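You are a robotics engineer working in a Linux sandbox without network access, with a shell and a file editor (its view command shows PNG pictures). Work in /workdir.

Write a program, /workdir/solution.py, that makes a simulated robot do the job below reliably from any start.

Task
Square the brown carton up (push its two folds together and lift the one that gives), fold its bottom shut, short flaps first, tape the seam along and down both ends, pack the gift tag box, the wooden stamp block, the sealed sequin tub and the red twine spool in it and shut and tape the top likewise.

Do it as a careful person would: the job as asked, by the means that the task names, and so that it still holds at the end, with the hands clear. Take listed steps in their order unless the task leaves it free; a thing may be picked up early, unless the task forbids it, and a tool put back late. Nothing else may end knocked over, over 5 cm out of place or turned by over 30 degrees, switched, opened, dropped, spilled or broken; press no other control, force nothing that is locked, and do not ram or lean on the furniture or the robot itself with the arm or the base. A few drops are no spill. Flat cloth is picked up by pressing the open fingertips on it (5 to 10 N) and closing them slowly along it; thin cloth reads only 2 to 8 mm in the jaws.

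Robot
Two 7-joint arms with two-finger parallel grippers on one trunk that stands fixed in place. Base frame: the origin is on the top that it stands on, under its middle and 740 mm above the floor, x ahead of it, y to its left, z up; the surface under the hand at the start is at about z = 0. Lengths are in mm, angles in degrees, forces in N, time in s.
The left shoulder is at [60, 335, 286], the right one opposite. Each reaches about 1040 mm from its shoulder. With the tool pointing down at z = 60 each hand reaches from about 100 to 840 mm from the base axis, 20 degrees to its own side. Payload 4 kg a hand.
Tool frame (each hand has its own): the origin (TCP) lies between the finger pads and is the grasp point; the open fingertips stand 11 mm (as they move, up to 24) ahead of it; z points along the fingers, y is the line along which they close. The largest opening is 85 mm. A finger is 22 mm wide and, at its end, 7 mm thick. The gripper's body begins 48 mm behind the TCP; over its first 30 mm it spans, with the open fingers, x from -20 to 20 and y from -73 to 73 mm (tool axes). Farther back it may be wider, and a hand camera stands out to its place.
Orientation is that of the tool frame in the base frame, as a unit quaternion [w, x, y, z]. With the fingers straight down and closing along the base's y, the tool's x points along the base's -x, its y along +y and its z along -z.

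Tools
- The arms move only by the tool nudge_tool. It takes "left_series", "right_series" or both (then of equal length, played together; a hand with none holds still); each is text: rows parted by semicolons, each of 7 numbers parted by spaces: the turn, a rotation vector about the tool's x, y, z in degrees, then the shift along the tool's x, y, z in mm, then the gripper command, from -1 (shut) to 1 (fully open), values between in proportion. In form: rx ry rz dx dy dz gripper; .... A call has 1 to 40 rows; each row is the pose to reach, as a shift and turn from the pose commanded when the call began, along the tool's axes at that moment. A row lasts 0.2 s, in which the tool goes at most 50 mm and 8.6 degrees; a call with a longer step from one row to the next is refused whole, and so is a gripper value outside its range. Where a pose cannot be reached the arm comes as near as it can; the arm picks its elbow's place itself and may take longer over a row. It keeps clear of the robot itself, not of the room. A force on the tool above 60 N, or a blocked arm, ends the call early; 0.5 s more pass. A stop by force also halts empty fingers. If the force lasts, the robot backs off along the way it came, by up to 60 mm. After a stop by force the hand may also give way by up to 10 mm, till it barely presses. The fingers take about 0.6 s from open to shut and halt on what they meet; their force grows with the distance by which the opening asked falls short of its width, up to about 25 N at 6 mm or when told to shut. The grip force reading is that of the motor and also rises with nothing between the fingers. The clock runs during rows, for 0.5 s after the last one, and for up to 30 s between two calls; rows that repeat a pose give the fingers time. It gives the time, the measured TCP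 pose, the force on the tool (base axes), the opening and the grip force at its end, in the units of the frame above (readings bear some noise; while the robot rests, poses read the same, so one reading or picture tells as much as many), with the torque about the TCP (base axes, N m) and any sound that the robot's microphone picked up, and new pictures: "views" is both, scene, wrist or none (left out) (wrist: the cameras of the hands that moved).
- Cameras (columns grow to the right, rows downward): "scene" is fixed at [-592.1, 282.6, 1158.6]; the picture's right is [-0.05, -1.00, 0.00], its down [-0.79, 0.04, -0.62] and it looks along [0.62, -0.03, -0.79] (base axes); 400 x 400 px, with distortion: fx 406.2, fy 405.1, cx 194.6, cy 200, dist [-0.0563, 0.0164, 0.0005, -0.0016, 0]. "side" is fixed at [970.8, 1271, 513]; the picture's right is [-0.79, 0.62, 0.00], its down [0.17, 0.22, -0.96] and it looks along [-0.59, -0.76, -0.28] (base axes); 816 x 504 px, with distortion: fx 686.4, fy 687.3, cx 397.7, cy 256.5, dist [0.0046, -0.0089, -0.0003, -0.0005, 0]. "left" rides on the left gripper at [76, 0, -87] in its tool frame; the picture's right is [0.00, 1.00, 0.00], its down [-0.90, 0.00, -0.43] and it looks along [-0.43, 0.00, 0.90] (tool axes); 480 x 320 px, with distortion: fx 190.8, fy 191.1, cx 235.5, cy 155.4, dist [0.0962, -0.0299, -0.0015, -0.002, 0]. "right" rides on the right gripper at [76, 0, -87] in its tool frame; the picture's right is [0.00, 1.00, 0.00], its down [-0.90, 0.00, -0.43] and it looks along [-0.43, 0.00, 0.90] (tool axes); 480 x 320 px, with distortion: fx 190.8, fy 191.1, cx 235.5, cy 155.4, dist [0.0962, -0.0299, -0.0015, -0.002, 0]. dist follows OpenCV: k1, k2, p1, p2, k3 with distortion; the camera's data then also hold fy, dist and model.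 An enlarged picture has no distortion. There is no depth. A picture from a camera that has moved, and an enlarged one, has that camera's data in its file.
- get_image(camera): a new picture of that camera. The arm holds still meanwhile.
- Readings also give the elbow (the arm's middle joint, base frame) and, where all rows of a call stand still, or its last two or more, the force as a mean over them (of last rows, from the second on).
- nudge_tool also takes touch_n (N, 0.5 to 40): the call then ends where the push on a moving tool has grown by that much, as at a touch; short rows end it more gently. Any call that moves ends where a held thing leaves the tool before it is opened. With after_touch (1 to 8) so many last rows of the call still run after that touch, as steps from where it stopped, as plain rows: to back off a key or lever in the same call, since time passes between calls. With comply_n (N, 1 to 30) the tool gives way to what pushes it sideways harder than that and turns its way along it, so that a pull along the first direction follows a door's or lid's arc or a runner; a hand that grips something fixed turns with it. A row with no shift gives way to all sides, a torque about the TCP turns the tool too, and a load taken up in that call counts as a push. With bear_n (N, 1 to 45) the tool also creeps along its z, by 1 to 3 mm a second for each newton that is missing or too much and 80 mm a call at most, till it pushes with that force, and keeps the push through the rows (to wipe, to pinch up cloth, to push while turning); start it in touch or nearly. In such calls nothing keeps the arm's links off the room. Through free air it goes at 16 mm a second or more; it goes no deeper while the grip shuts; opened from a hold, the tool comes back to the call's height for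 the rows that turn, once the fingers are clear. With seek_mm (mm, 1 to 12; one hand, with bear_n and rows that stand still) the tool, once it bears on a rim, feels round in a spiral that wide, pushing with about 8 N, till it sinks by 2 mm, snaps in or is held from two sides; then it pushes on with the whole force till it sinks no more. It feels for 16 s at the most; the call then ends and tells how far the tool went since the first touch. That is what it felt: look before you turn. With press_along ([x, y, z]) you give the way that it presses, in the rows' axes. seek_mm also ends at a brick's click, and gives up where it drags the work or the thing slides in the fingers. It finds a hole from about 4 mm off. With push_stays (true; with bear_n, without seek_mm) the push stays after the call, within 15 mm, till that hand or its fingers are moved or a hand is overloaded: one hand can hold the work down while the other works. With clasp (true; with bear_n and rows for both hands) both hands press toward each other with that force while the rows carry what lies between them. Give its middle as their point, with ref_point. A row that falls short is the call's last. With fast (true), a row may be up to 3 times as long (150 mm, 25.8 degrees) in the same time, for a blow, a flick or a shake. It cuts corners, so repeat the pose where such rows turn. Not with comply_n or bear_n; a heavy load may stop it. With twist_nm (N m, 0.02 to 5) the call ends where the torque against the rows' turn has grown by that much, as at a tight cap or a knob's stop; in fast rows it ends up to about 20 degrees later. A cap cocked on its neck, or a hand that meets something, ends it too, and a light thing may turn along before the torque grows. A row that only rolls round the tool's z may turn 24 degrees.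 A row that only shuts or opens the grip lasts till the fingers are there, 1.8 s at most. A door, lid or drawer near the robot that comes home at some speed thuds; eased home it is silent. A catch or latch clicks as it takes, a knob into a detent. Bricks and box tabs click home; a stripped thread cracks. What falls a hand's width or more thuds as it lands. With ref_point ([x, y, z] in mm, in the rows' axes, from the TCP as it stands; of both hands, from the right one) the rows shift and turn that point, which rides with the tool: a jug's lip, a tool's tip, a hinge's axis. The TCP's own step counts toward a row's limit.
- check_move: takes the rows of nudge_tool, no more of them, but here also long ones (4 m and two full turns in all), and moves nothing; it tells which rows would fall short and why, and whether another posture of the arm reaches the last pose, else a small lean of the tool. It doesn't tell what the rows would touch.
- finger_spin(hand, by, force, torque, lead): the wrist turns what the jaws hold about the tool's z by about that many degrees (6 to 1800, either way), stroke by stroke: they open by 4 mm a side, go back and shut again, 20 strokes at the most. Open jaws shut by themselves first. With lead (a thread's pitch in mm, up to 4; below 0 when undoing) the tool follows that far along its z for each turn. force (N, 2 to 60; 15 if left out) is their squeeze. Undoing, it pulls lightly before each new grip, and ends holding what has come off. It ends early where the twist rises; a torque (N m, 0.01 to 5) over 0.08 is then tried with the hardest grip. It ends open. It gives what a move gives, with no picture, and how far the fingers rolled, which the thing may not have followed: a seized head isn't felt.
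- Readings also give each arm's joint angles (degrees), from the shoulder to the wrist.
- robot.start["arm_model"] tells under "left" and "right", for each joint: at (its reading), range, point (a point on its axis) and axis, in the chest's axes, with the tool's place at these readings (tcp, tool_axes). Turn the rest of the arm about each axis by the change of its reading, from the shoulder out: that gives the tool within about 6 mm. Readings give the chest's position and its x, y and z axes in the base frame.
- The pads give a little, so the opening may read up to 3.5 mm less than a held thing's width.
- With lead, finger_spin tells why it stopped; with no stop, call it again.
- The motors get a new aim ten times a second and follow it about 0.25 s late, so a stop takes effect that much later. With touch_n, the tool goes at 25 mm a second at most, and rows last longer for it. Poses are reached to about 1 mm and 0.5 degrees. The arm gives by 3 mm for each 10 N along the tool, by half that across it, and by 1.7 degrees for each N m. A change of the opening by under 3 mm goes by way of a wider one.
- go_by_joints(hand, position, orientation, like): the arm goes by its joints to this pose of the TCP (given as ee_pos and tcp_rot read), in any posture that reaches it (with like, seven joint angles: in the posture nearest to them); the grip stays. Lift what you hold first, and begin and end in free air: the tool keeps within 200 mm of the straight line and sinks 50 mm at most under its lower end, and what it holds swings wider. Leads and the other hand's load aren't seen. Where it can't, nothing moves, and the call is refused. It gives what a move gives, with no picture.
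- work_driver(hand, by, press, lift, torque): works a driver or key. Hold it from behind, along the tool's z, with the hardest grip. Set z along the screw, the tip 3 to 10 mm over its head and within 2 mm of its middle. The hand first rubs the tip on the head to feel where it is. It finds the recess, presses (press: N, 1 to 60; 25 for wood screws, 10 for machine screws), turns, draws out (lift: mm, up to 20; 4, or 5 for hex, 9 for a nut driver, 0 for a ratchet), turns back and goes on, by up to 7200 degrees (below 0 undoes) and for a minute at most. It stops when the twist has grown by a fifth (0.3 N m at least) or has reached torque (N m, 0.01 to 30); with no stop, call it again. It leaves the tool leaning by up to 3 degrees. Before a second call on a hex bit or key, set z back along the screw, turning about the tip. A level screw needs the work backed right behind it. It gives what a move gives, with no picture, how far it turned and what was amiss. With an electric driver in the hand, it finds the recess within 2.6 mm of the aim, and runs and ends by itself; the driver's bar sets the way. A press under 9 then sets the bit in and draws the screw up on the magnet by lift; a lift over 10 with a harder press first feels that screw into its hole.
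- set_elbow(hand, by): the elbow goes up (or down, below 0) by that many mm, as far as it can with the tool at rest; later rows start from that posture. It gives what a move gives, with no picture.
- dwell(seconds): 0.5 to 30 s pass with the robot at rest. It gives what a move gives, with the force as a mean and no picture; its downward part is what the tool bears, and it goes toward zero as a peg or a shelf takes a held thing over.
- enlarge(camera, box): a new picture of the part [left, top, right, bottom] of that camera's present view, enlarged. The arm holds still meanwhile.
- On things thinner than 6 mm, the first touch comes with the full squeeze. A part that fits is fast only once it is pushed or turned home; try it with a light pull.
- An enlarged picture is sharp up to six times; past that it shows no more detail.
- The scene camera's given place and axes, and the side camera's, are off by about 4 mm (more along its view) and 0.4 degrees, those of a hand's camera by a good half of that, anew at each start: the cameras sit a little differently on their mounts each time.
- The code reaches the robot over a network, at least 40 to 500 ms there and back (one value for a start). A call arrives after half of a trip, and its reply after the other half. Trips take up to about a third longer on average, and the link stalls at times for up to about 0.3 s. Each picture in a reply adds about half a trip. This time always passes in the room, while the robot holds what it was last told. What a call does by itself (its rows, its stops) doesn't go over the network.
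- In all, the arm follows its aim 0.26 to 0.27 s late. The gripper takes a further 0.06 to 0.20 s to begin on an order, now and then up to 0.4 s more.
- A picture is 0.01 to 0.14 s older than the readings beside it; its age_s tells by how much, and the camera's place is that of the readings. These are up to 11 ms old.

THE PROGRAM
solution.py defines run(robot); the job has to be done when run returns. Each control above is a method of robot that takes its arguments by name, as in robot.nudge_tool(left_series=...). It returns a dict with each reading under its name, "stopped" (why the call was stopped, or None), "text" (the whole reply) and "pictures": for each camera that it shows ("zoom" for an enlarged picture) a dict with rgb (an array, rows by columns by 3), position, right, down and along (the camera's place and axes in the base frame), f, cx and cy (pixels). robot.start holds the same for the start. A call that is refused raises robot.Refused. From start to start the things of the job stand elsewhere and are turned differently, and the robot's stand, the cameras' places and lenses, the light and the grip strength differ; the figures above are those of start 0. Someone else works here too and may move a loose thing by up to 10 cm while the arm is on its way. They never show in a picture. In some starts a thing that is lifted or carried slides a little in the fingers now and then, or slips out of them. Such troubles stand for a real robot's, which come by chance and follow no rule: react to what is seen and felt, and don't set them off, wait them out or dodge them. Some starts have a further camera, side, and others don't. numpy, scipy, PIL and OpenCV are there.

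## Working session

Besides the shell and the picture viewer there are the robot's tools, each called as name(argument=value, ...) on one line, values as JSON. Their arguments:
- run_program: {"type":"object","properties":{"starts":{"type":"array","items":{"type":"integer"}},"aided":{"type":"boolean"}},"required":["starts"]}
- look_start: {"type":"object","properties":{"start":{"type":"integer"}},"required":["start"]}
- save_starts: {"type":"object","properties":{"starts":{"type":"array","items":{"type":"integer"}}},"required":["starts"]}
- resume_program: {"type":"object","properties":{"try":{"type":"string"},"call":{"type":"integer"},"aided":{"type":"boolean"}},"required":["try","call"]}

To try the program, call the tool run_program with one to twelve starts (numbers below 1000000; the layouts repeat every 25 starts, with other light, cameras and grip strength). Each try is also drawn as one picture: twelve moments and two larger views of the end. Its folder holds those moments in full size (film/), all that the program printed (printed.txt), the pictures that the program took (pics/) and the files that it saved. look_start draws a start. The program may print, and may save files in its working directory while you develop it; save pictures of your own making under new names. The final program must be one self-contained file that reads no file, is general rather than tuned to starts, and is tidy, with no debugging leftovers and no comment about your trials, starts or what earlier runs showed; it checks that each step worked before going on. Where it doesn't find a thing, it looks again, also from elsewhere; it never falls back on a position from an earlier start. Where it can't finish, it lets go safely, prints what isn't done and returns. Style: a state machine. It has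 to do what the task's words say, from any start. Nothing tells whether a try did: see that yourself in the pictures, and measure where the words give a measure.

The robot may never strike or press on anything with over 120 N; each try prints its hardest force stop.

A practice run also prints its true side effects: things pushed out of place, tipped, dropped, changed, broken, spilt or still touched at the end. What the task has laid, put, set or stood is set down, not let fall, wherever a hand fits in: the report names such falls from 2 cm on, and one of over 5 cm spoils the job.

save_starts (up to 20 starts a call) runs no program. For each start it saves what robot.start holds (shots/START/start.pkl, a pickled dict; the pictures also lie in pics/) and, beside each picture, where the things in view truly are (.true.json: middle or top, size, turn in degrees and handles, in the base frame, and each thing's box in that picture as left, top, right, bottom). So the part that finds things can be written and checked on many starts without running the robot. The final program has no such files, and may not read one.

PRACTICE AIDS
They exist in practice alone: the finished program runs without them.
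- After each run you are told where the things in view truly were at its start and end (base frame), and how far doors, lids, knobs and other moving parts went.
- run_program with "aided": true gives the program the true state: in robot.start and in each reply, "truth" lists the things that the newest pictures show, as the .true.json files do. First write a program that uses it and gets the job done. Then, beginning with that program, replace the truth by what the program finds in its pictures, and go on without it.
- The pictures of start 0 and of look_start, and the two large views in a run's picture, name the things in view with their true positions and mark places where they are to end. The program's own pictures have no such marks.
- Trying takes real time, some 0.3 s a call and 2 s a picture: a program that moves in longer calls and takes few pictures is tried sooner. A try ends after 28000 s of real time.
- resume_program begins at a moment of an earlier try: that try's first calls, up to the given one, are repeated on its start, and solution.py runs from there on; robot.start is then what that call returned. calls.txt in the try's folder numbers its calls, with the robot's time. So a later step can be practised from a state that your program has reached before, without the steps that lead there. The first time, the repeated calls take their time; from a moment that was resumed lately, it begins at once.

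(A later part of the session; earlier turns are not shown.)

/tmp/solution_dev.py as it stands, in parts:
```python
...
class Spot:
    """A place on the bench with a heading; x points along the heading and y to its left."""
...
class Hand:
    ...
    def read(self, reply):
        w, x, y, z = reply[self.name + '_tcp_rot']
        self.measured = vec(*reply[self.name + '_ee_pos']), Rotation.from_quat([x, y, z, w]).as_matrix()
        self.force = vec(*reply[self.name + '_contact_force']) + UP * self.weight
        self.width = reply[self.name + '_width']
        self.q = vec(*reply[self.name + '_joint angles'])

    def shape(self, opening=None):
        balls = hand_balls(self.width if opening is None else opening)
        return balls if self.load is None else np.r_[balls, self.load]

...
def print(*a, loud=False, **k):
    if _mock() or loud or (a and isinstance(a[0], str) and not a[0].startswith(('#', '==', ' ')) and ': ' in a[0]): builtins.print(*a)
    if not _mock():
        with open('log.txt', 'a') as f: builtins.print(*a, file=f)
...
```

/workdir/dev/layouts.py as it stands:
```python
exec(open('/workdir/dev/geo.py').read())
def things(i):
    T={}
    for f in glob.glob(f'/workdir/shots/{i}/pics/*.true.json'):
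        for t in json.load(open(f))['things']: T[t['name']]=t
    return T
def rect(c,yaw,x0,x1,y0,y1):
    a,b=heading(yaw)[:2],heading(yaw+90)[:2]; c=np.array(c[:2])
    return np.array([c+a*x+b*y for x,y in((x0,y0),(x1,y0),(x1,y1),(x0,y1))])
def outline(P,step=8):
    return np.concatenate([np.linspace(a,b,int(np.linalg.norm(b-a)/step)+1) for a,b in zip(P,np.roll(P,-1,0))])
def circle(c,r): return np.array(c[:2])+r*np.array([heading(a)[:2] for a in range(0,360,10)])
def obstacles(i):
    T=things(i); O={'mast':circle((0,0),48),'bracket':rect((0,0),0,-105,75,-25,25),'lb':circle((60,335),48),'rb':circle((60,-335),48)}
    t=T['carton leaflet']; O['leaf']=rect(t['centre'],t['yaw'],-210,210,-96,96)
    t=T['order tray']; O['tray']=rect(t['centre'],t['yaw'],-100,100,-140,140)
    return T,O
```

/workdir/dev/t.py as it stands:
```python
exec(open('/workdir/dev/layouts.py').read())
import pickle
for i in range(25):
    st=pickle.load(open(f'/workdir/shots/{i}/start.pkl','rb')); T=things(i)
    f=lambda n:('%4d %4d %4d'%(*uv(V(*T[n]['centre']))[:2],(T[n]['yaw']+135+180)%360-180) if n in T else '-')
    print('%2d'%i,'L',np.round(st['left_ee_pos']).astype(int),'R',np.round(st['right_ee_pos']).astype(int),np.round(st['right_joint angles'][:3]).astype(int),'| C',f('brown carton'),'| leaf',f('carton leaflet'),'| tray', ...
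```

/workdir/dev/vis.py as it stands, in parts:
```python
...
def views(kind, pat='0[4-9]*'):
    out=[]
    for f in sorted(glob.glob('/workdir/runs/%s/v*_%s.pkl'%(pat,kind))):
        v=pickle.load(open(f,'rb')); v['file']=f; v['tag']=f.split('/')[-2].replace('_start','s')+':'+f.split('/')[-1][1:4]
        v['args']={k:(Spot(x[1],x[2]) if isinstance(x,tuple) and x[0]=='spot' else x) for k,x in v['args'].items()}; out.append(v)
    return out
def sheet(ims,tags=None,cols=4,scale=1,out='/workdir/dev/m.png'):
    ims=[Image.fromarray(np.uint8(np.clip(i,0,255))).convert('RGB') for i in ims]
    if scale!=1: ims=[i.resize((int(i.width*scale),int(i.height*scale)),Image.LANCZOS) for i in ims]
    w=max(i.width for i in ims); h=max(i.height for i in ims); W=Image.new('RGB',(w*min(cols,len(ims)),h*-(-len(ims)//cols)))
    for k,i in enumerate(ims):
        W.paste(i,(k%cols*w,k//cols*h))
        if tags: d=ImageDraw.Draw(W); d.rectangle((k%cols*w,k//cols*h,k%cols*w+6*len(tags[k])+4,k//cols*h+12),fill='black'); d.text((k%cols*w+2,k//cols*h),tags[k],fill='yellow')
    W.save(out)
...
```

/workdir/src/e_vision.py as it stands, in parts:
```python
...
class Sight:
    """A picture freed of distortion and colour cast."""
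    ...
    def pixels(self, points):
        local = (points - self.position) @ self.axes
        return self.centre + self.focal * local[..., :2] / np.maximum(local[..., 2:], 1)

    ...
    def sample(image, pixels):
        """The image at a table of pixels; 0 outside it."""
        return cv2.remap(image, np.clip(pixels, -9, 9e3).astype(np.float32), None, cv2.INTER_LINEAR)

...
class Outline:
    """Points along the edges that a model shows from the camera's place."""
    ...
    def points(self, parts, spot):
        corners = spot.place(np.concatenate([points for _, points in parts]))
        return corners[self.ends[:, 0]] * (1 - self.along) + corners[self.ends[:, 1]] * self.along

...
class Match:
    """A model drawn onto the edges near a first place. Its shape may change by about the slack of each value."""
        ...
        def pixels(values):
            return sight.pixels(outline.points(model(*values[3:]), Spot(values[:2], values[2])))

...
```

```bash
cd /workdir; cat dev/build.py dev/overlay.py dev/vis.py dev/off.py dev/dry.py dev/dr.sh dev/log.sh dev/ed.py; ls runs | tail -30
```

```text
#!/usr/bin/env python3
"""build.py [final] [truth] [quiet] [tries=N] [stop=state[:n]] [from=RUN:CALL] [extra=file]"""
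import sys, glob, pickle, os, py_compile
os.chdir('/workdir'); A = dict((a.split('=') + [True])[:2] for a in sys.argv[1:])
text = ''.join(open(f).read() for f in sorted(glob.glob('src/[a-z]_*.py')))
if 'final' not in A:
    resume = ''
    if 'from' in A:
        run, call = A['from'].split(':'); d = glob.glob('runs/%s*' % run)[0]; m = sorted(glob.glob('%s/mem%03d_*.pkl' % (d, int(call))), key=os.path.getmtime)[-1]
        n = d.split('start')[1]; st = [f for f in sorted(glob.glob('runs/*_start%s/start.pkl' % n))][-1]
        resume = pickle.dumps((pickle.load(open(st, 'rb')), pickle.load(open(m, 'rb')))).hex(); print(m)
    stop = (A['stop'].split(':') + [1])[:2] if 'stop' in A else None
    if stop: stop[1] = int(stop[1])
    text += '\nTRUTH, VERBOSE, TRIES, STOP = %r, %r, %d, %r\nRESUME = %r\n' % ('truth' in A, 'quiet' not in A, int(A.get('tries', 4)), stop, resume) + open('dev/overlay.py').read()
    if 'extra' in A: text += open(A['extra']).read()
open('solution.py', 'w').write(text); py_compile.compile('solution.py', doraise=True)


# ================================================================ development overlay
import pickle, os
from PIL import Image
np.set_printoptions(precision=1, suppress=True, linewidth=170)
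DEV = dict(n=0, truth={}, shots=0, job=None, t=0, fresh={})
import builtins
def print(*a, loud=False, **k):
    if _mock() or loud or (a and isinstance(a[0], str) and not a[0].startswith(('#', '==', ' ')) and ': ' in a[0]): builtins.print(*a)
    if not _mock():
        with open('log.txt', 'a') as f: builtins.print(*a, file=f)
def uv(p): return vec((p[0]+p[1])/2**.5,(p[0]-p[1])/2**.5,p[2])
def _note(r):
    if r.get('truth'): DEV['fresh']={t['name']:t for t in r['truth']}; DEV['truth'].update(DEV['fresh'])
_call = Rig.call
def call(self, control, **k):
    DEV['n'] += 1
    r = _call(self, control, **k); _note(r); DEV['t'] = r.get('t', DEV['t'])
    if control in ('nudge_tool', 'go_by_joints', 'dwell', 'set_elbow') and VERBOSE:
        extra = ' | '.join(l for l in r['text'].split('\n') if l and not l.startswith(('t:', 'left_', 'right_', 'chest', 'pictures', 'left joints', 'right joints', 'hardest', 'stops so')))
        extra = extra.replace('the force on the tool changed by as much as was asked', 'touch').split('; the commanded')[0] + (' heard' + extra.split('heard')[1] if 'heard' in extra and '; the commanded' in extra else '')
        for h in (self.left, self.right):
            if h.name + '_series' in k or k.get('hand') == h.name or control == 'dwell':
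                print('#%d t%.0f %s %s' % (DEV['n'], DEV['t'], control[0], h.name[0]), uv(h.measured[0]), 'F', uv(h.force), 'w%.0f' % h.width, np.round(h.q).astype(int), 'oF %s' % uv(o.force) if norm((o := self.left if h is self.right else self.right).force) > 2.5 and o.name + '_series' not in k else '', extra[:200]); extra = ''
    return r
Rig.call = call
def _code(v):
    if isinstance(v, Spot): return ('spot', v.centre.tolist(), v.yaw)
    if isinstance(v, dict): return {k: _code(x) for k, x in v.items()}
    return v
def _decode(v):
    if isinstance(v, tuple) and v and isinstance(v[0], str) and v[0] == 'spot': return Spot(v[1], v[2])
    if isinstance(v, dict): return {k: _decode(x) for k, x in v.items()}
    return v
def brief():
    out = []
    for n, t in sorted(DEV['fresh'].items()):
        if 'now' in t:
            if abs(t['now']) > 1.5 and 'back wall' not in n and 'right wall' not in n: out.append('%s=%g' % (n.replace('brown carton ', '').replace(' flap', '').replace('bottom', 'B').replace('top', 'T'), t['now']))
        elif n == 'brown carton': out.append('carton %s yaw %d tilt %d' % (np.round(uv(t['centre'])).astype(int).tolist(), t['yaw'], t['tilt']))
    print('    truth:', ', '.join(out))
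def snap(name, P=None, size=520, cam=None):
    job = DEV['job']; rig = job.rig
    if _mock(): return
    cams = DEV['cams']; cam = cam if cam in cams else 'side' if 'side' in cams else 'scene'; c = cams[cam]
    P = STATION.at(z=130) if P is None else P
    d = P - c['position']; z = d @ c['along']; u = vec(c['cx'] + c['f'] * (d @ c['right']) / z, c['cy'] + c['f'] * (d @ c['down']) / z)
    H, W = {'scene': (400, 400), 'side': (504, 816)}[cam]; r = min(size / 2 * c['f'] / z, H / 2); a = W / H
    u = np.clip(u, [r * a, r], [W - r * a, H - r])
    p = rig.picture(cam, [u[0] - r * a, u[1] - r, u[0] + r * a, u[1] + r])
    Image.fromarray(p['rgb']).save('s%03d_%s.png' % (DEV['n'], name)); brief()
_enter = Job.enter
def enter(self, state):
    DEV['job'] = self
    memory = dict(state=state, n=DEV['n'], truth=DEV['truth'], job={k: _code(v) for k, v in vars(self).items() if k not in ('rig', 'left', 'right', 'floor')},
                  hands={h.name: (h.pose, h.opening, h.load, h.weight) for h in (self.left, self.right)})
    if not _mock(): pickle.dump(memory, open('mem%03d_%s.pkl' % (DEV['n'], state), 'wb'))
    print('== %s at call %d, t %.0f' % (state, DEV['n'], DEV['t']))
    DEV['entered'] = DEV.get('entered', []) + [state]
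    if STOP and DEV['entered'].count(STOP[0]) >= STOP[1]:
        snap('end')
        return None
    return _enter(self, state)
Job.enter = enter
def _keep(kind, view, **k):
    if _mock(): return
    pickle.dump(dict(kind=kind, view=view, truth=DEV['fresh'], all=DEV['truth'], args=_code(k)), open('v%03d_%s.pkl' % (DEV['n'], kind), 'wb'))
    if kind in ('carton', 'flat'): brief()
def _spot(name, turn=0):
    t = DEV['truth'][name]; return Spot(t['centre'], t['yaw'] + turn)
def _mock(): return DEV.get('mock', False)
def _items(): return {i.name: _spot(i.name) for i in ITEMS if i.name in DEV['truth'] and i.name not in DEV['job'].done}
def _gun():
    t = next((t for n, t in DEV['truth'].items() if 'gun' in n or 'dispenser' in n), None)
    if _mock() and DEV.get('gun'): return Spot(*DEV['gun'])
    if _mock(): return Spot((90, -565), 0) if DEV['job'].bench.yaw > 70 else Spot((-213, -23), -45)
    return Spot(t['handles'][0], t['yaw']) if t and t['name'] in DEV['fresh'] else None
def true_layout(view):
    bench = Spot((-58, 460), 90) if DEV['truth']['order tray']['centre'][1] < 300 else Spot((608 / 2 ** .5, 1108 / 2 ** .5), 45)
    return bench, _spot('carton leaflet', 180).moved(y=-DEV['job'].eased * _mock()), _spot('brown carton', 180), _spot('order tray'), _items()
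def true_flat(view, guess): return guess if _mock() else _spot('brown carton', 180)
def true_tray(view, guess): return (guess, DEV['job'].items) if _mock() else (_spot('order tray'), _items())
def true_item(view, item, guess): return guess if _mock() else _spot(item.name)
def true_gun(view, guess): return guess if _mock() and guess else _gun()
def true_carton(view, guess, stance, shut):
    if _mock(): return guess
    t = DEV['truth']['brown carton']; s = Spot(t['centre'], guess.yaw + wrap(t['yaw'] - guess.yaw, 180))
    shear = 75 * cos(DEV['truth'].get('brown carton left wall', {}).get('now', 90))
    return s.moved(-shear, {'bottom up': -77, 'upright': 77}.get(stance, 0))
def _stub(kind, names):
    real, true = globals().get('find_' + kind), globals()['true_' + kind]
    def find(view, *a):
        _keep(kind, view, **{n: (x.name if isinstance(x, Item) else x) for n, x in zip(names, a)})
        if real is None or TRUTH or _mock(): return true(view, *a)
        return real(view, *a)
    globals()['find_' + kind] = find
for _k, _n in (('layout', ()), ('flat', ('guess',)), ('tray', ('guess',)), ('item', ('item', 'guess')), ('gun', ('guess',)), ('carton', ('guess', 'stance', 'shut'))): _stub(_k, _n)
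def run(robot):
    DEV['mock'] = type(robot).__name__ == 'Mock'
    if RESUME:
        start, memory = pickle.loads(bytes.fromhex(RESUME)); robot.start.setdefault('arm_model', start['arm_model'])
        DEV['cams'] = start['pictures']
    else:
        DEV['cams'] = robot.start['pictures']
        if not _mock(): pickle.dump(dict(arm_model=robot.start['arm_model'], pictures={k: {a: b for a, b in c.items() if a != 'rgb'} for k, c in robot.start['pictures'].items()}), open('start.pkl', 'wb'))
    _note(robot.start); job = Job(robot); state = 'survey'
    if RESUME:
        vars(job).update(_decode(memory['job'])); DEV['n'] = memory['n']; DEV['truth'] = memory['truth']; state = {'fold_shut': 'fold_short'}.get(memory['state'], memory['state'])
        for h in (job.left, job.right): h.pose, h.opening, h.load, h.weight = memory['hands'][h.name]; h.read(robot.start)
        job.furnish(); job.floor = Floor(job.bench, job.leaflet, [job.left.chain.base, job.right.chain.base])
    Job.TRIES = TRIES
    job.run(state)
    print('== over at call %d, t %.0f' % (DEV['n'], DEV['t']), DEV['entered'][-1], loud=True)
exec(open('/workdir/dev/off.py').read())
from PIL import Image, ImageDraw
def views(kind, pat='0[4-9]*'):
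    out=[]
    for f in sorted(glob.glob('/workdir/runs/%s/v*_%s.pkl'%(pat,kind))):
        v=pickle.load(open(f,'rb')); v['file']=f; v['tag']=f.split('/')[-2].replace('_start','s')+':'+f.split('/')[-1][1:4]
        v['args']={k:(Spot(x[1],x[2]) if isinstance(x,tuple) and x[0]=='spot' else x) for k,x in v['args'].items()}; out.append(v)
    return out
def sheet(ims,tags=None,cols=4,scale=1,out='/workdir/dev/m.png'):
    ims=[Image.fromarray(np.uint8(np.clip(i,0,255))).convert('RGB') for i in ims]
    if scale!=1: ims=[i.resize((int(i.width*scale),int(i.height*scale)),Image.LANCZOS) for i in ims]
    w=max(i.width for i in ims); h=max(i.height for i in ims); W=Image.new('RGB',(w*min(cols,len(ims)),h*-(-len(ims)//cols)))
    for k,i in enumerate(ims):
        W.paste(i,(k%cols*w,k//cols*h))
        if tags: d=ImageDraw.Draw(W); d.rectangle((k%cols*w,k//cols*h,k%cols*w+6*len(tags[k])+4,k//cols*h+12),fill='black'); d.text((k%cols*w+2,k//cols*h),tags[k],fill='yellow')
    W.save(out)
import warnings; warnings.simplefilter('ignore')
def sp(t,turn=0): return Spot(t['centre'],t['yaw']+turn)
def draw(s,parts,spot,im=None,c=(0,0,255)):
    im=np.ascontiguousarray(np.clip(s.rgb*170,0,255).astype(np.uint8)) if im is None else im
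    if spot is not None:
        o=Outline(s,parts,spot,4)
        for x,y in np.round(s.pixels(o.points(parts,spot))).astype(int):
            if 0<=x<im.shape[1] and 0<=y<im.shape[0]: im[y,x:x+2]=c
    return im
def err(a,b,period=360): return np.r_[b.local(a.centre)[:2],wrap(a.yaw-b.yaw,period)]
def report(name,R):
    ok=[r for r in R if r[1] is not None]; E=np.array([r[2] for r in ok])
    print(name,'found %d/%d'%(len(ok),len(R)),'mean',np.median(E,0),'p90',np.percentile(abs(E),90,axis=0),'max',abs(E).max(0),'share p10/50',np.percentile([r[1].share*100 for r in ok],[10,50]).round(),'doubt p90',np.percentile([r[1].doubt[:3] for r in ok],90,axis=0))
    print('   missing',[r[0] for r in R if r[1] is None][:14]); print('   off',[(r[0],r[2].round().astype(int).tolist(),round(r[1].share,2)) for r in ok if abs(r[2][:2]).max()>7 or abs(r[2][2])>5][:10])
rng=np.random.default_rng(0)
def jitter(s,mm,deg): return s.moved(*rng.uniform(-mm,mm,2)*.7,rng.uniform(-deg,deg))
import sys, glob, json, pickle, time
for _f in sorted(glob.glob('/workdir/src/[a-z]_*.py')): exec(compile(open(_f).read(), _f, 'exec'))
np.set_printoptions(precision=1, suppress=True, linewidth=170)
def xy(u,v,z=0): return vec((u+v)/2**.5,(u-v)/2**.5,z)
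def uv(p): return vec((p[0]+p[1])/2**.5,(p[0]-p[1])/2**.5,p[2])
def start(i): return pickle.load(open(f'/workdir/shots/{i}/start.pkl','rb'))
def things(i):
    T={}
    for f in glob.glob(f'/workdir/shots/{i}/pics/*.true.json'):
        for t in json.load(open(f))['things']: T[t['name']]=t
    return T
class Mock:
    class Refused(Exception): pass
    def __init__(s, i):
        s.start=start(i); s.start['truth']=list(things(i).values()); s.ch={n:Chain(s.start,n) for n in('left','right')}
        s.q={n:vec(*s.start[n+'_joint angles']) for n in s.ch}; s.w={n:85. for n in s.ch}; s.t=0; s.mock=True; s.calls=0
    def reply(s,**k):
        r=dict(t=s.t,stopped=None,text='',pictures={}); r.update(k); s.calls+=1
        for n in s.ch:
            p,R,P,A=s.ch[n].forward(s.q[n]); x,y,z,w=Rotation.from_matrix(R[0]).as_quat()
            r.update({n+'_ee_pos':p[0].tolist(),n+'_tcp_rot':[w,x,y,z],n+'_contact_force':[0,0,0],n+'_ft_torque':[0,0,0],n+'_width':s.w[n],n+'_finger_force':0,n+'_joint angles':s.q[n].tolist()})
        return r
    def nudge_tool(s,**k):
        text=''
        for n in s.ch:
            if n+'_series' in k:
                p0,R0=[x[0] for x in s.ch[n].forward(s.q[n])[:2]]; rows=k[n+'_series'].split(';')
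                for row in rows:
                    v=np.array(row.split(),float)
                    q,ok=s.ch[n].follow((p0+R0@v[3:6],R0@Rotation.from_rotvec(np.radians(v[:3])).as_matrix()),s.q[n],14); s.q[n]=q[0]; s.w[n]=(v[6]+1)*42.5
                    if not ok[0] or s.ch[n].slack(q)[0]<-3: text='short by 20 mm and 0 degrees '+n+str(np.round(q[0]))
        s.t+=.2*len(rows)+.7
        if text: print(text)
        return s.reply(text=text)
    def go_by_joints(s,hand,position,orientation,like=None):
        w,x,y,z=orientation; s.q[hand]=s.ch[hand].follow((vec(*position),Rotation.from_quat([x,y,z,w]).as_matrix()),vec(*like),12)[0][0]; s.t+=2
        return s.reply()
    def set_elbow(s,hand,by):
        ch=s.ch[hand]; p,R,P,A=ch.forward(s.q[hand]); pose=(p[0],R[0]); z=P[0,3,2]+by
        for _ in range(60):
            _,_,P,A=ch.forward(s.q[hand]); J=np.c_[np.cross(A[0],pose[0]-P[0])/300,A[0]].T; n=np.linalg.svd(J)[2][-1]*2
            c=[ch.follow(pose,s.q[hand]+k*n,3)[0][0] for k in (1,-1,0)]; s.q[hand]=min(c,key=lambda q:abs(ch.forward(q)[2][0,3,2]-z)+1e3*(ch.slack(q)<0))
        return s.reply()
    def dwell(s,seconds): s.t+=seconds; return s.reply()
    def get_image(s,camera): return s.reply(pictures={camera:s.start['pictures'][camera]})
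    def enlarge(s,camera,box): return s.reply(pictures={'zoom':s.start['pictures'][camera]})
def true_bench(T): return Spot((-58,460),90) if T['order tray']['centre'][1]<300 else Spot(xy(858,-250),45)
def mock_rig(i):
    rig=Rig(Mock(i)); T=things(i); t=T['carton leaflet']
    rig.scenery={'room':room_solids(true_bench(T)),'leaflet':leaflet_solids(Spot(t['centre'],t['yaw']+180))}
    return rig
def why(rig,hand,poses,ignoring=(),shape=None,like=None,later=()):
    r=rig.rate(hand,poses,ignoring,shape,like,later)
    if not r: return 'none'
    q,room=max(r,key=lambda x:x[1]); q0=q; ch=hand.chain; obs=rig.obstacles(hand,('bench',*ignoring))+list(later); worst=(1e9,)
    if shape is None: shape=hand.shape(max((p[2] for p in poses if len(p)>2),default=None))
    tr=track(poses)
    for k,p in enumerate(tr):
        q,_=ch.follow(p,q,5); G=ch.gaps(q,shape,obs)[:,0]; o,b=np.unravel_index(G.argmin(),G.shape)
        worst=min(worst,(G.min(),([x.name for x in obs]+['own'])[o]+' ball %d step %d/%d'%(b,k,len(tr))))
        j=np.minimum(q-ch.limits[:,0],ch.limits[:,1]-q)[0]*[1,1,1,4,1,1,1]; worst=min(worst,(j.min()*2.5,'joint %d step %d/%d'%(j.argmin()+1,k,len(tr))))
    return '%.0f %s %s'%(room,worst[1],np.round(q0).astype(int))
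def load_mem(run,call):
    d=glob.glob('/workdir/runs/%s*'%run)[0]; m=pickle.load(open(sorted(glob.glob(d+'/mem%03d_*.pkl'%call))[-1],'rb')); i=int(d.split('start')[1])%25
    def dec(v):
        if isinstance(v,tuple) and v and isinstance(v[0],str) and v[0]=='spot': return Spot(v[1],v[2])
        if isinstance(v,dict): return {k:dec(x) for k,x in v.items()}
        return v
    job=Job(Mock(i)); vars(job).update(dec(m['job'])); job.furnish(); job.floor=Floor(job.bench,job.leaflet,[job.left.chain.base,job.right.chain.base]); return job,m
def setq(job,l=None,r=None):
    for h,q in ((job.left,l),(job.right,r)):
        if q is not None: job.rig.robot.q[h.name]=vec(*q)
    job.rig.call('dwell',seconds=1)
    for h in (job.left,job.right): h.pose=h.measured
def nearest(job,h,n=4):
    obs=job.rig.obstacles(h); G=h.chain.gaps(h.q,h.shape(),obs)[:,0]
    return sorted((round(g.min()),([o.name for o in obs]+['own'])[k],int(g.argmin())) for k,g in enumerate(G))[:n]
exec(open('/workdir/dev/off.py').read())
TRUTH,VERBOSE,TRIES,STOP,RESUME=True,'-v' in sys.argv,1,None,''
exec(compile(open('/workdir/dev/overlay.py').read(),'overlay','exec'))
import io, contextlib
_move=Rig.move
def move(self,paths,mm=45,deg=8,**o):
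    job=DEV['job']
    if 'touch_n' in o and (DEV['entered'][-1] in ('clear_tray','return_tray','ease_leaflet') or 'gun' in DEV['entered'][-1] or DEV['entered'][-1]=='pack' and job.left.load is None): return _move(self,paths,mm,deg)
    if 'touch_n' in o:
        h,(p,)=next(iter(paths.items())); share={'tape':.5,'square_up':.35}.get(DEV['entered'][-1],.7)
        _move(self,{h:[(h.pose[0]+(p[0]-h.pose[0])*share,p[1])]},mm,deg); return True
    if 'push_stays' in o: job.right.force=UP*24; return False
    if 'press_along' in o:
        h=job.right; _move(self,{h:[shifted(h.pose,UP*54+job.carton.x*15)]}); return False
    r=_move(self,paths,mm,deg)
    if DEV['entered'][-1]=='roll': job.left.force=job.carton.x*8; job.right.force=-job.carton.x*8
    if DEV['entered'][-1] in('fold_short','fold_long'): job.left.force=job.right.force=UP*4
    if DEV['entered'][-1]=='square_up': job.right.force=-job.carton.x*8
    return r
Rig.move=move
Job.press=lambda *a: 0.
_grip=Rig.grip
def grip(self,h,o):
    _grip(self,h,o); s=DEV['entered'][-1]
    if o==0 and 'gun' in s: h.width=21
    if o==0 and s=='pack': h.width=next(i for i in ITEMS if i.name not in DEV['job'].done).size[1]
Rig.grip=grip
_trace=Rig.trace; _rate=Rig.rate; LOG=[]
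_travel=Rig.travel
def travel(self,h,poses,**k):
    t=self.robot.t; c=self.robot.calls; r=self.rate(h,poses,**k); room=r[0][1] if r else -99
    w=why(self,h,poses,k.get('ignoring',()),k.get('shape'),k.get('like'),k.get('later',())) if room<9 else ''
    try: _travel(self,h,poses,**k)
    finally:
        if w or self.robot.t-t>20 or '-a' in sys.argv: LOG.append('   %s %s room %.0f t %.0f calls %d %s'%(DEV['entered'][-1],h.name,room,self.robot.t-t,self.robot.calls-c,w))
Rig.travel=travel
import traceback
def lg(s): LOG.append('   '+' < '.join('%s:%d'%(f.name,f.lineno) for f in traceback.extract_tb(sys.exc_info()[2])[::-1]))
Job.let_go=lg
for i in [int(a) for a in sys.argv[1:] if a.isdigit()]:
    DEV.update(gun=pickle.load(open('/workdir/dev/guns.pkl','rb')).get(i),n=0,truth={},entered=[]); LOG.clear(); t=time.time(); out=io.StringIO()
    with contextlib.redirect_stdout(sys.stdout if VERBOSE else out): run(Mock(i))
    L=out.getvalue().split('\n'); j=DEV['job']
    print(i,'cpu %.0f'%(time.time()-t),[l for l in L if ': ' in l and 'truth' not in l or 'over' in l or 'short by' in l or l.startswith('tilt')]); print('\n'.join(LOG),flush=True)
#!/bin/bash
# dr.sh [flags] layouts... : dry runs on two cores
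cd /workdir; F=(); L=(); for a in "$@"; do [[ $a == -* ]] && F+=($a) || L+=($a); done
export OMP_NUM_THREADS=1 OPENBLAS_NUM_THREADS=1
printf '%s\n' "${L[@]}" | xargs -P2 -I{} sh -c "timeout 200 python3 dev/dry.py {} ${F[*]} > /tmp/dry{}.txt 2>&1"
for i in "${L[@]}"; do cut -c1-260 /tmp/dry$i.txt; done
#!/bin/bash
# log.sh [dir] [n]: the last n lines of a log, without the elbow moves
d=${1:-$(ls -d /workdir/runs/* | tail -1)}; [ -d "$d" ] || d=/workdir/runs/$d
grep -v '^#[0-9]* t[0-9]* g ' $d/log.txt | sed 's/  */ /g; s/\[ /[/g; s/ \]/]/g; s/stopped in row/row/; s/ (\(left\|right\) hand)//' | tail -n ${2:-60} | cut -c1-150
class Ed:
    def __init__(s,f): s.f='/workdir/'+f; s.s=open(s.f).read()
    def rep(s,a,b,n=1):
        assert s.s.count(a)==n or (n==0 and a in s.s),(a,s.s.count(a)); s.s=s.s.replace(a,b); return s
    def cut(s,a,b,new):
        i=s.s.index(a); j=s.s.index(b,i) if b else len(s.s); s.s=s.s[:i]+new+s.s[j:]; return s
    def __enter__(s): return s
    def __exit__(s,t,*a):
        if t is None: open(s.f,'w').write(s.s)
053_start13
054_start13
055_start13
056_start13
057_start13
058_start13
059_start13
060_start13
061_start13
062_start101
062_start104
062_start105
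062_start106
062_start108
062_start116
062_start122
062_start123
063_start100
063_start101
063_start103
063_start104
063_start106
063_start107
063_start111
063_start112
063_start115
063_start119
063_start122
063_start123
064_start122
```

```bash
cd /workdir; cat /tmp/t.py; ls runs/063_start100 | head -40; ls runs/*/v*pkl | sed 's/.*_//' | sort | uniq -c
```

```text
exec(open('/workdir/dev/vis.py').read())
ims=[];tags=[]
CAM=dict(position=HAND_CAMERA,right=(0,1,0),down=(-cos(25.5),0,-sin(25.5)),along=(-sin(25.5),0,cos(25.5)))
def fingers(): return [('card',box((-11,11),(s*42.5,s*49.5),(-27,11))) for s in (1,-1)]
for v in views('layout','063*')[::3][:4]:
    s=Sight({**v['view'],**CAM}); im=cv2.resize(np.uint8(np.clip(s.rgb**.6*200,0,255)),None,fx=3,fy=3,interpolation=cv2.INTER_CUBIC)
    o=Outline(s,fingers(),Spot((0,0),0),3)
    for x,y in (s.pixels(o.points(fingers(),Spot((0,0),0)))*3+1).round().astype(int): im[y:y+2,x:x+2]=(255,0,0)
    ims.append(im[510:870,270:1170]); tags.append(v['tag'])
for v in [v for v in views('tray','063*')+views('layout','063*') if v['tag'][4:7] in('119','122')][:4]:
    s=Sight(v['view']); im=cv2.resize(np.uint8(np.clip(s.rgb*170,0,255)),None,fx=3,fy=3,interpolation=cv2.INTER_CUBIC); T=sp(v['truth']['order tray'])
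    P=[('line',box(*TRAY,[10]))]; o=Outline(s,P,T,3); u=(s.pixels(o.points(P,T))*3+1).round().astype(int)
    for x,y in u[(u>0).all(1)]: im[y:y+2,x:x+2]=(255,0,0)
    c=np.clip(u.mean(0).astype(int),[450,180],[990,780]); ims.append(im[c[1]-180+60:c[1]+180+60,c[0]-450:c[0]+450]); tags.append(v['tag'])
sheet(ims[:2]+ims[4:8],tags[:2]+tags[4:],cols=2)
p=start(0)['pictures']['left']; print(p['right'],p['down'],p['along'],p['position'])
calls.txt
film
film.png
log.txt
mem000_survey.pkl
mem008_seek_gun.pkl
mem011_clear_tray.pkl
mem020_clear_tray.pkl
mem022_place_flat.pkl
mem034_place_flat.pkl
mem044_place_flat.pkl
mem047_square_up.pkl
mem062_square_up.pkl
pics
printed.txt
solution.py
start.pkl
v008_layout.pkl
v011_gun.pkl
v013_tray.pkl
v022_tray.pkl
v026_flat.pkl
v037_flat.pkl
v047_flat.pkl
     59 carton.pkl
     47 flat.pkl
     29 gun.pkl
     20 item.pkl
     30 layout.pkl
     31 tray.pkl
```

View /workdir/dev/m.png

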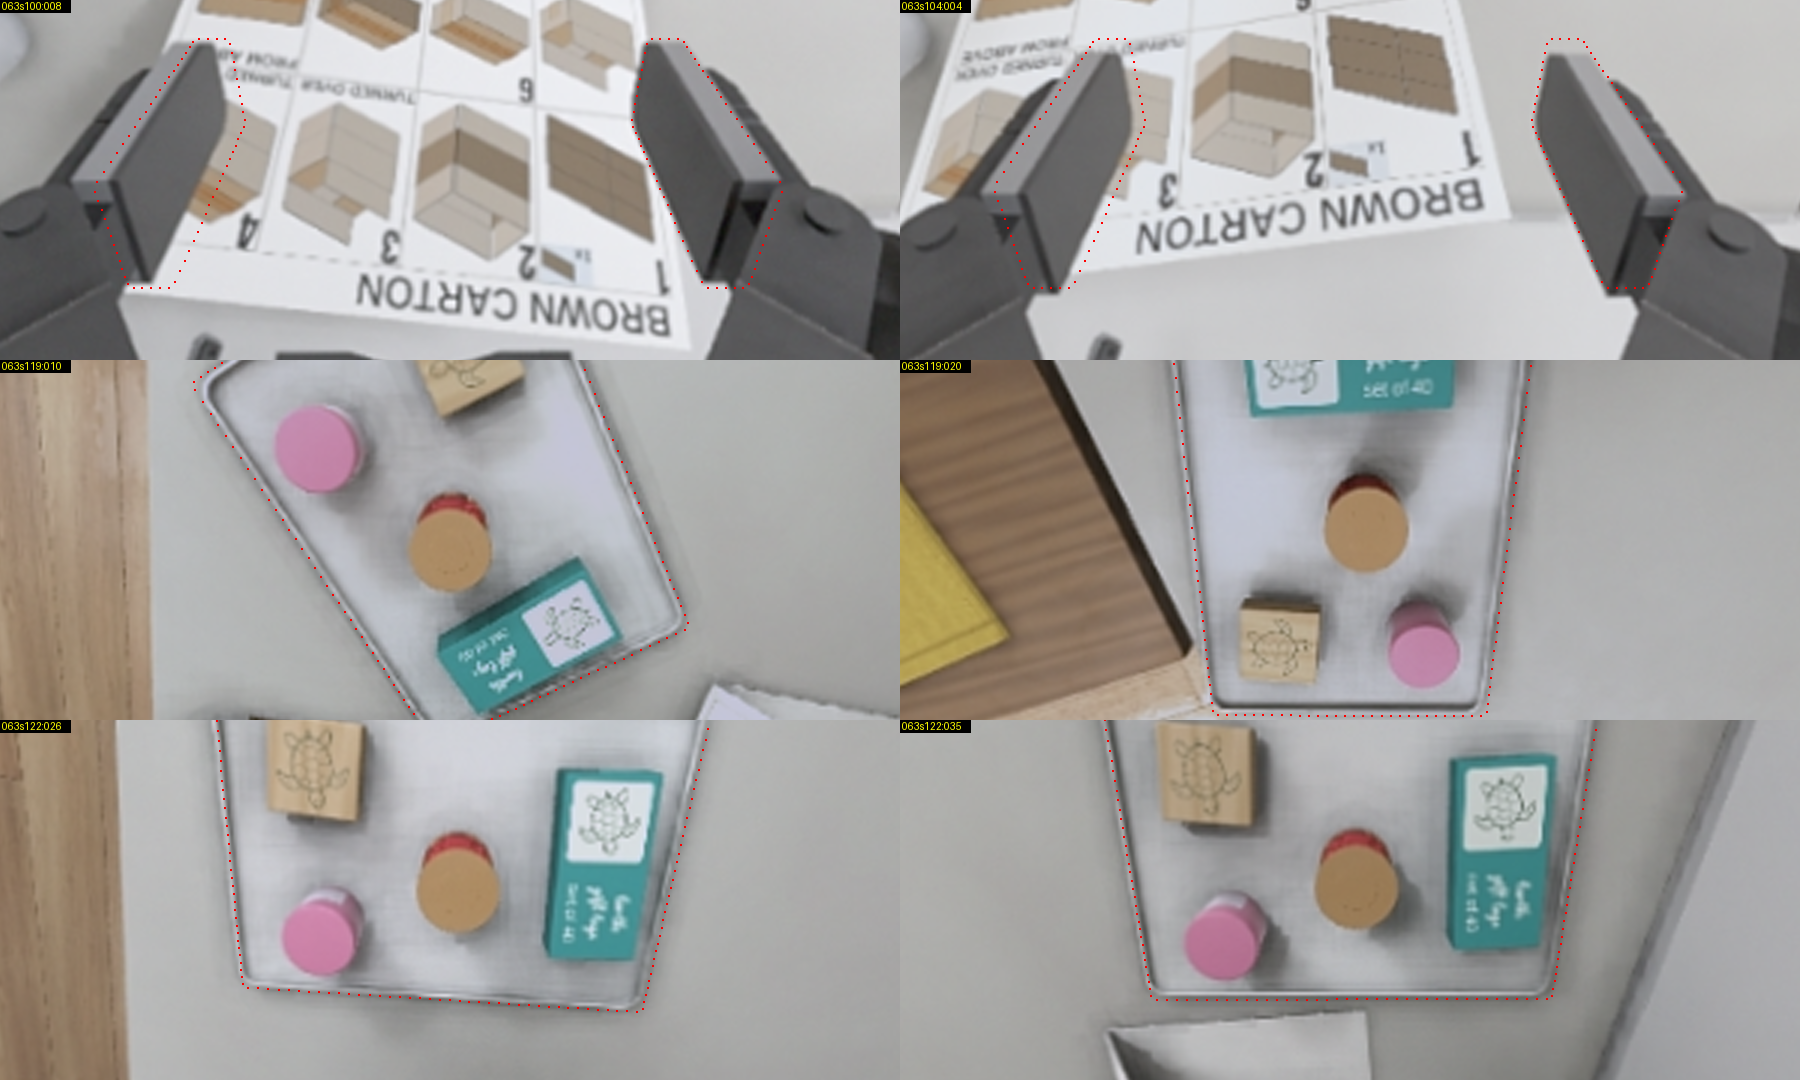

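```bash
cd /workdir; cat > /tmp/t.py <<'EOF'
exec(open('/workdir/dev/vis.py').read())
CAM=dict(position=HAND_CAMERA,right=(0,1,0),down=(-cos(25.5),0,-sin(25.5)),along=(-sin(25.5),0,cos(25.5)))
_t=Sight.tint
def tint(s,c): return np.clip((.8-s.light)/.4,0,1)*np.clip(2-norm(s.chroma,axis=2)/.1,0,1).astype(np.float32) if c=='dark' else _t(s,c)
Sight.tint=tint
def fingers(z): return [('dark',box((-11,11),(s*42.5,s*49.5),(z-27,z+11))) for s in (1,-1)]
R={}
for k in ('layout','flat','tray','gun','carton','item'):
  for v in views(k,'063*'):
    s=Sight({**v['view'],**CAM}); s.clear[:]=1
    m=Match(s,fingers,Spot((0,0),0),(0,),(8,)); off=-vec(*m.spot.centre[:2],m.shape[0])@s.axes
    R.setdefault(v['tag'][4:7],[]).append((k[:4],off.round(1).tolist(),round(m.spot.yaw,1),round(m.share,2)))
for k,r in R.items():
    print(k); 
    for x in r[:9]: print('   ',x)
EOF
python3 /tmp/t.py | sed 's/np.float64//g' | head -90
```

```text
100
    ('layo', [-0.5, -0.1, -1.4], -0.1, (0.46))
    ('flat', [0.1, -0.2, -1.0], -0.7, (0.43))
    ('flat', [-0.1, -0.4, -1.4], -0.6, (0.46))
    ('flat', [-0.2, -0.3, -1.5], -0.4, (0.45))
    ('tray', [-0.0, -0.3, -1.8], -1.1, (0.48))
    ('tray', [-0.7, 0.5, -1.2], -0.7, (0.45))
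    ('gun', [1.9, 2.2, 4.0], -0.2, (0.47))
101
    ('layo', [-0.4, -0.4, -2.7], 0.3, (0.45))
    ('flat', [-0.4, -0.1, -1.9], 0.4, (0.51))
    ('flat', [-0.1, -0.4, -2.0], -0.1, (0.46))
    ('flat', [-0.2, -0.4, -2.0], -0.1, (0.47))
    ('tray', [-0.1, 0.4, -1.5], 0.6, (0.52))
    ('tray', [-0.3, 0.1, -2.0], -0.5, (0.54))
    ('gun', [-0.3, -0.7, -2.4], 0.3, (0.46))
103
    ('layo', [0.3, -0.7, -3.3], 0.8, (0.47))
    ('flat', [-1.6, 1.8, 1.3], 0.1, (0.48))
    ('flat', [-1.6, 1.8, 2.3], -0.1, (0.49))
    ('tray', [0.3, -0.6, -2.4], 1.4, (0.38))
    ('tray', [-1.0, 3.2, 3.3], -0.5, (0.5))
    ('gun', [-1.6, 1.8, 2.1], 0.0, (0.49))
104
    ('layo', [0.8, 0.5, 3.3], 0.4, (0.47))
    ('layo', [0.9, 0.4, 3.3], 0.1, (0.47))
    ('flat', [0.8, 0.3, 3.6], 0.0, (0.48))
    ('flat', [0.7, 0.6, 4.0], 0.1, (0.57))
    ('flat', [0.6, 1.2, 4.3], 0.1, (0.56))
    ('tray', [0.8, 0.8, 3.9], 0.4, (0.47))
    ('tray', [0.7, 0.7, 3.5], -0.2, (0.49))
    ('gun', [0.9, 0.1, 3.3], 0.2, (0.5))
    ('gun', [1.0, 4.8, -1.6], 0.2, (0.14))
106
    ('layo', [-0.7, 0.4, -0.2], 0.2, (0.48))
    ('flat', [-1.2, -0.3, 2.8], 0.5, (0.47))
    ('flat', [-0.9, 0.1, -0.8], -0.1, (0.45))
    ('flat', [-0.9, 0.1, -0.8], -0.2, (0.45))
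    ('flat', [-0.9, 0.1, -0.8], -0.1, (0.44))
    ('flat', [-0.9, 0.1, -0.8], -0.2, (0.45))
    ('flat', [-0.9, 0.1, -0.7], -0.2, (0.45))
    ('flat', [-0.9, 0.1, -0.8], -0.1, (0.44))
    ('flat', [-0.9, 0.1, -0.7], -0.2, (0.45))
107
    ('layo', [0.5, 1.8, 2.2], -0.0, (0.49))
    ('flat', [0.8, 1.7, 1.1], 0.0, (0.5))
    ('flat', [0.5, 1.8, 2.7], -0.0, (0.47))
    ('tray', [0.5, 2.0, 2.4], 0.1, (0.48))
    ('tray', [0.4, 2.8, 3.2], -0.1, (0.5))
    ('gun', [0.6, 1.5, 2.5], 0.1, (0.48))
111
    ('layo', [1.8, 0.5, -0.0], -2.1, (0.38))
    ('flat', [1.4, -0.9, -0.7], 0.3, (0.53))
    ('flat', [1.9, 0.8, -0.2], -2.0, (0.42))
    ('flat', [1.8, 0.7, -0.1], -1.8, (0.45))
    ('tray', [1.9, 1.2, 0.3], -1.6, (0.45))
    ('tray', [1.6, -0.8, -0.8], 0.0, (0.55))
    ('gun', [1.7, 0.8, -0.0], -2.4, (0.39))
    ('gun', [-5.0, 1.0, -0.3], 11.1, (0.07))
    ('cart', [1.4, -0.8, -0.7], -0.3, (0.46))
112
    ('layo', [-3.4, -0.1, -1.8], 0.2, (0.47))
    ('flat', [-1.1, 0.4, 1.7], -2.3, (0.36))
    ('flat', [-3.4, -0.5, -2.0], -0.0, (0.49))
    ('flat', [-3.4, -0.4, -1.9], -0.0, (0.49))
    ('tray', [-3.6, 1.5, -0.9], 1.8, (0.38))
    ('tray', [-3.8, 1.7, -1.3], 2.7, (0.46))
    ('gun', [-3.6, 0.9, -1.2], 2.0, (0.36))
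115
    ('layo', [0.2, 1.2, -0.1], -0.1, (0.5))
    ('flat', [-0.2, 1.2, -0.7], -0.1, (0.52))
    ('flat', [0.1, 1.4, -0.4], 0.2, (0.52))
    ('tray', [0.2, 2.1, 0.6], 0.4, (0.53))
    ('tray', [0.2, 1.7, -0.4], -0.7, (0.54))
    ('tray', [-0.4, 1.6, 0.9], -0.1, (0.53))
    ('gun', [0.2, 0.9, -0.5], -0.0, (0.5))
119
    ('layo', [1.3, 1.7, -1.1], -0.3, (0.44))
    ('flat', [1.0, 1.4, -0.6], -0.4, (0.46))
    ('flat', [1.1, 1.8, -0.9], 0.8, (0.48))
    ('tray', [1.2, 1.9, -2.1], -0.5, (0.44))
    ('tray', [1.2, 2.3, -0.6], -0.1, (0.52))
    ('gun', [1.1, 1.2, -1.2], 0.1, (0.5))
    ('gun', [1.0, -3.1, -4.5], 1.4, (0.08))
    ('cart', [1.1, 2.4, -1.5], -0.3, (0.48))
    ('cart', [1.2, 1.9, -1.8], -0.1, (0.45))
122
    ('layo', [1.7, 1.3, 1.0], -0.2, (0.48))
    ('layo', [1.7, 1.1, 0.4], -0.1, (0.53))
    ('flat', [1.6, 1.0, -0.4], 0.4, (0.51))
```

```bash
cd /workdir; cat > /tmp/t2.py <<'EOF'
exec(open('/tmp/t.py').read().split('R={}')[0])
ims=[];tags=[]
for v in [v for v in views('flat','063*') if v['tag'][4:7] in ('100','104','111','112')][::2][:6]:
    s=Sight({**v['view'],**CAM}); s.clear[:]=1
    m=Match(s,fingers,Spot((0,0),0),(0,),(8,))
    im=cv2.resize(np.uint8(np.dstack([s.tint('dark')*-200+220]*3)),None,fx=3,fy=3,interpolation=cv2.INTER_CUBIC)
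    for P,S,c in ((fingers(0),Spot((0,0),0),(255,0,0)),(fingers(*m.shape),m.spot,(0,200,0))):
        o=Outline(s,P,S,3)
        for x,y in (s.pixels(o.points(P,S))*3+1).round().astype(int): im[y:y+2,x:x+2]=c
    ims.append(im[510:870,270:1170]); tags.append(v['tag']); print(v['tag'],m.spot.centre,m.shape,v['view']['f'],v['view']['cx'],v['view']['cy'])
sheet(ims,tags,cols=2)
EOF
python3 /tmp/t2.py
```

```text
063s100:026 [-0.6 -0.1  0. ] [0.9] 190.8 235.5 155.4
063s100:047 [-0.9  0.2  0. ] [1.2] 190.8 235.5 155.4
063s104:047 [ 2.3 -0.7  0. ] [-3.3] 190.8 235.5 155.4
063s111:021 [-1.2 -1.4  0. ] [0.3] 190.8 235.5 155.4
063s111:041 [ 0.6 -1.8  0. ] [0.4] 190.8 235.5 155.4
063s112:041 [-1.3  3.4  0. ] [1.6] 190.8 235.5 155.4
```

View /workdir/dev/m.png

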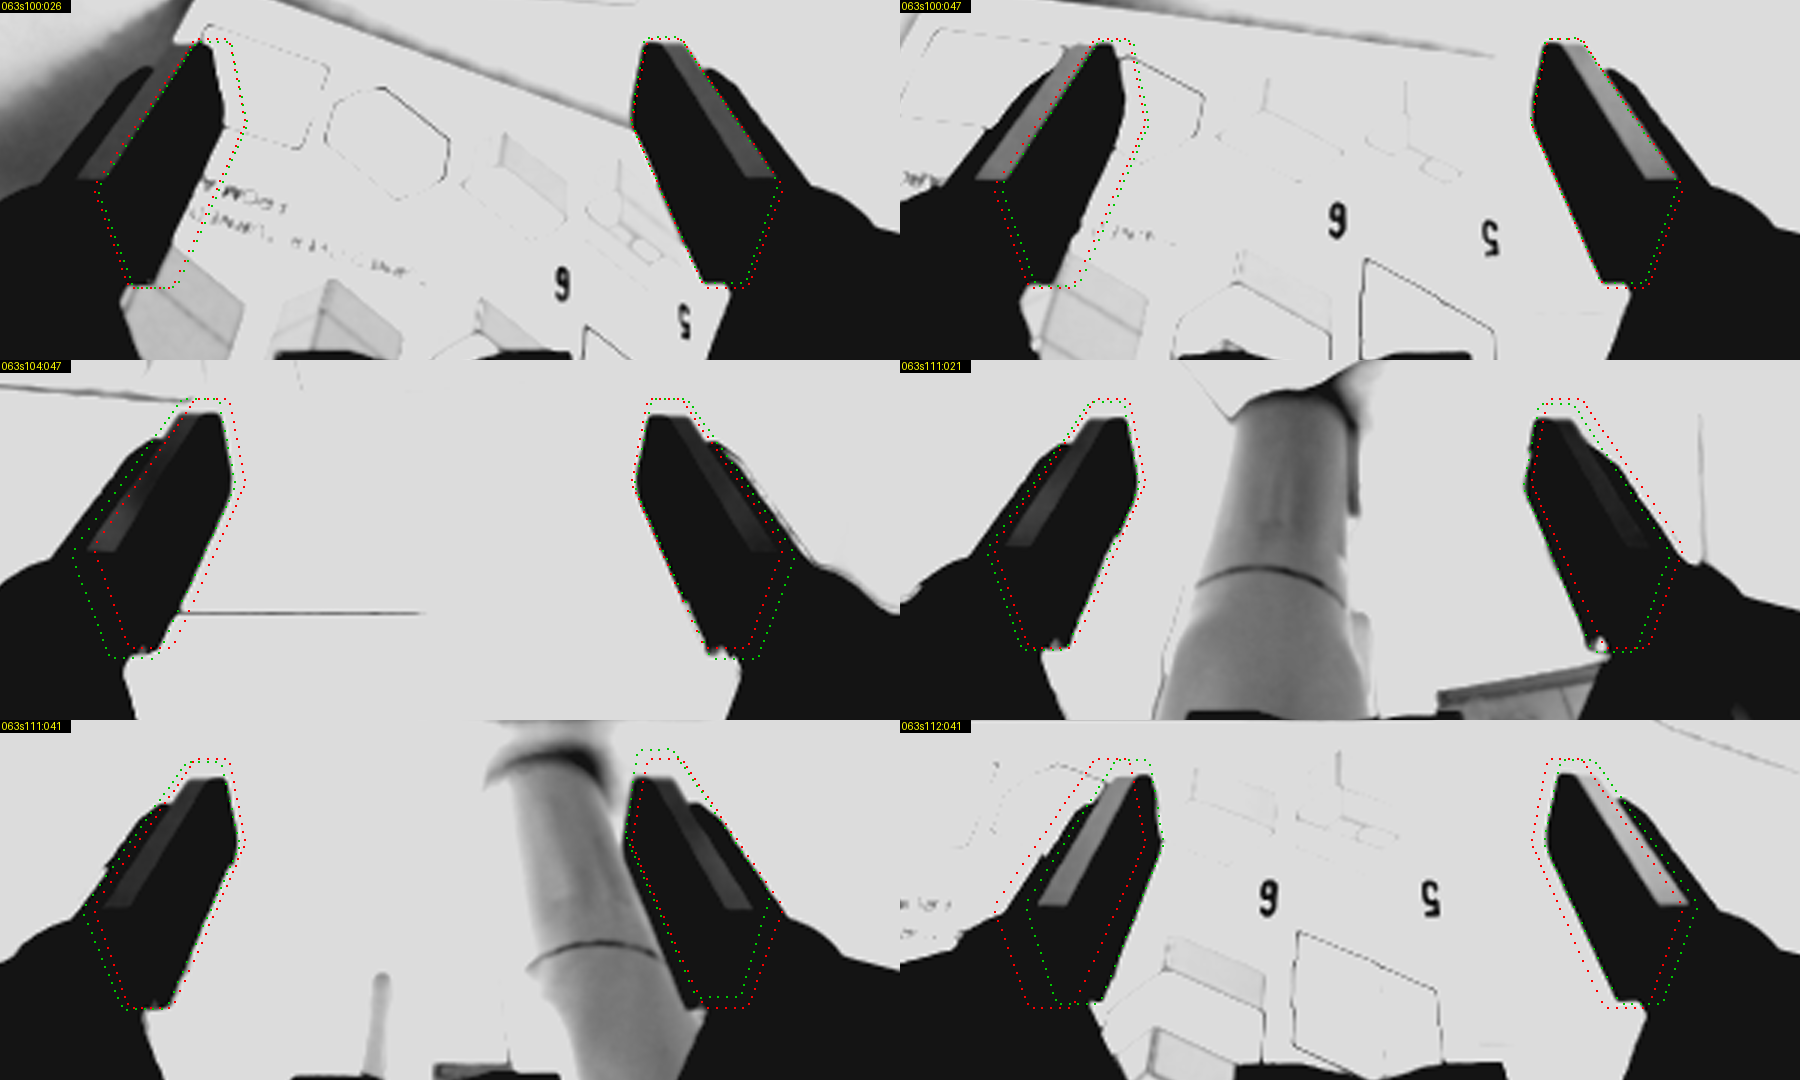

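```bash
cd /workdir; cat > /tmp/t.py <<'EOF'
exec(open('/workdir/dev/vis.py').read())
CAM=dict(position=HAND_CAMERA,right=(0,1,0),down=(-cos(25.5),0,-sin(25.5)),along=(-sin(25.5),0,cos(25.5)))
def camera_slip(sight, width=85):
    half = width / 2
    edges = vec([[11, half + .7, 11], [11, half + 4, 11], [0, 0, 1]], [[9, half, 11], [-9, half, 11], [0, -.7, 0]],
                [[-11, half, 8], [-11, half, -18], [0, -.7, 0]])
    first, last, outward = np.r_[edges, edges * [1, -1, 1]].transpose(1, 0, 2)
    points, slip = np.linspace(first, last, 8), np.zeros(3)
    for reach in (9, 1.5):
        slips = slip + vec(*itertools.product(np.linspace(-reach, reach, 19), repeat=3))
        outside, inside = (sight.sample(sight.light, sight.pixels((points + side * outward).reshape(-1, 3) - slips[:, None])) for side in (1, -1))
        contrast = (outside - inside).reshape(len(slips), 8, 6).mean(1)
        best = np.sqrt(np.maximum(contrast, 0)).sum(1).argmax()
        slip = slips[best]
    return slip, contrast[best].min()
R={}
if __name__=='__main__':
 for k in ('layout','flat','tray','gun','carton','item'):
  for v in views(k,'063*'):
    s=Sight({**v['view'],**CAM}); t=time.time(); off,c=camera_slip(s); 
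    R.setdefault(v['tag'][4:7],[]).append(np.r_[off@s.axes,c*100])
 print(time.time()-t)
 for k,r in R.items():
    r=np.array(r); g=r[r[:,3]>20]; print(k,len(g),len(r),np.median(g,0)); print('   ',[x.round(1).tolist() for x in g if abs(x-np.median(g,0))[:3].max()>.8][:5])
EOF
python3 /tmp/t.py
```

```text
0.1355297565460205
100 2 7 [ 1.8  0.4  4.8 27.4]
    []
101 4 7 [-0.3 -3.  -1.8 30.3]
    []
103 1 6 [-1.7  0.   2.6 31. ]
    []
104 12 29 [ 0.8 -2.   4.  26.2]
    [[2.3, 0.6, 2.5, 21.1], [0.8, -3.0, -13.1, 25.6]]
106 13 16 [-1.  -2.1  0.1 24.7]
    [[-1.5, -2.9, 2.7, 20.1], [-1.3, -2.9, 2.7, 27.6]]
107 4 6 [ 0.5 -0.2  2.8 25.1]
    []
111 7 20 [ 1.7 -3.6 -1.3 25.9]
    [[1.7, -3.4, -0.5, 20.6], [1.7, -3.4, -0.5, 25.9]]
112 5 7 [-3.7 -3.  -1.8 27. ]
    []
115 3 7 [ 0.2 -0.9 -0.1 24.1]
    []
119 5 20 [ 1.2 -0.4 -1.1 30.9]
    []
122 6 16 [ 1.7 -0.7  0.8 25.8]
    [[1.7, -0.6, 1.7, 27.3], [1.8, -0.9, -0.1, 20.4], [1.7, -0.6, 1.7, 21.1], [0.0, -0.9, -0.1, 24.3]]
123 2 8 [ 0.7  0.   0.7 23.6]
    []
```

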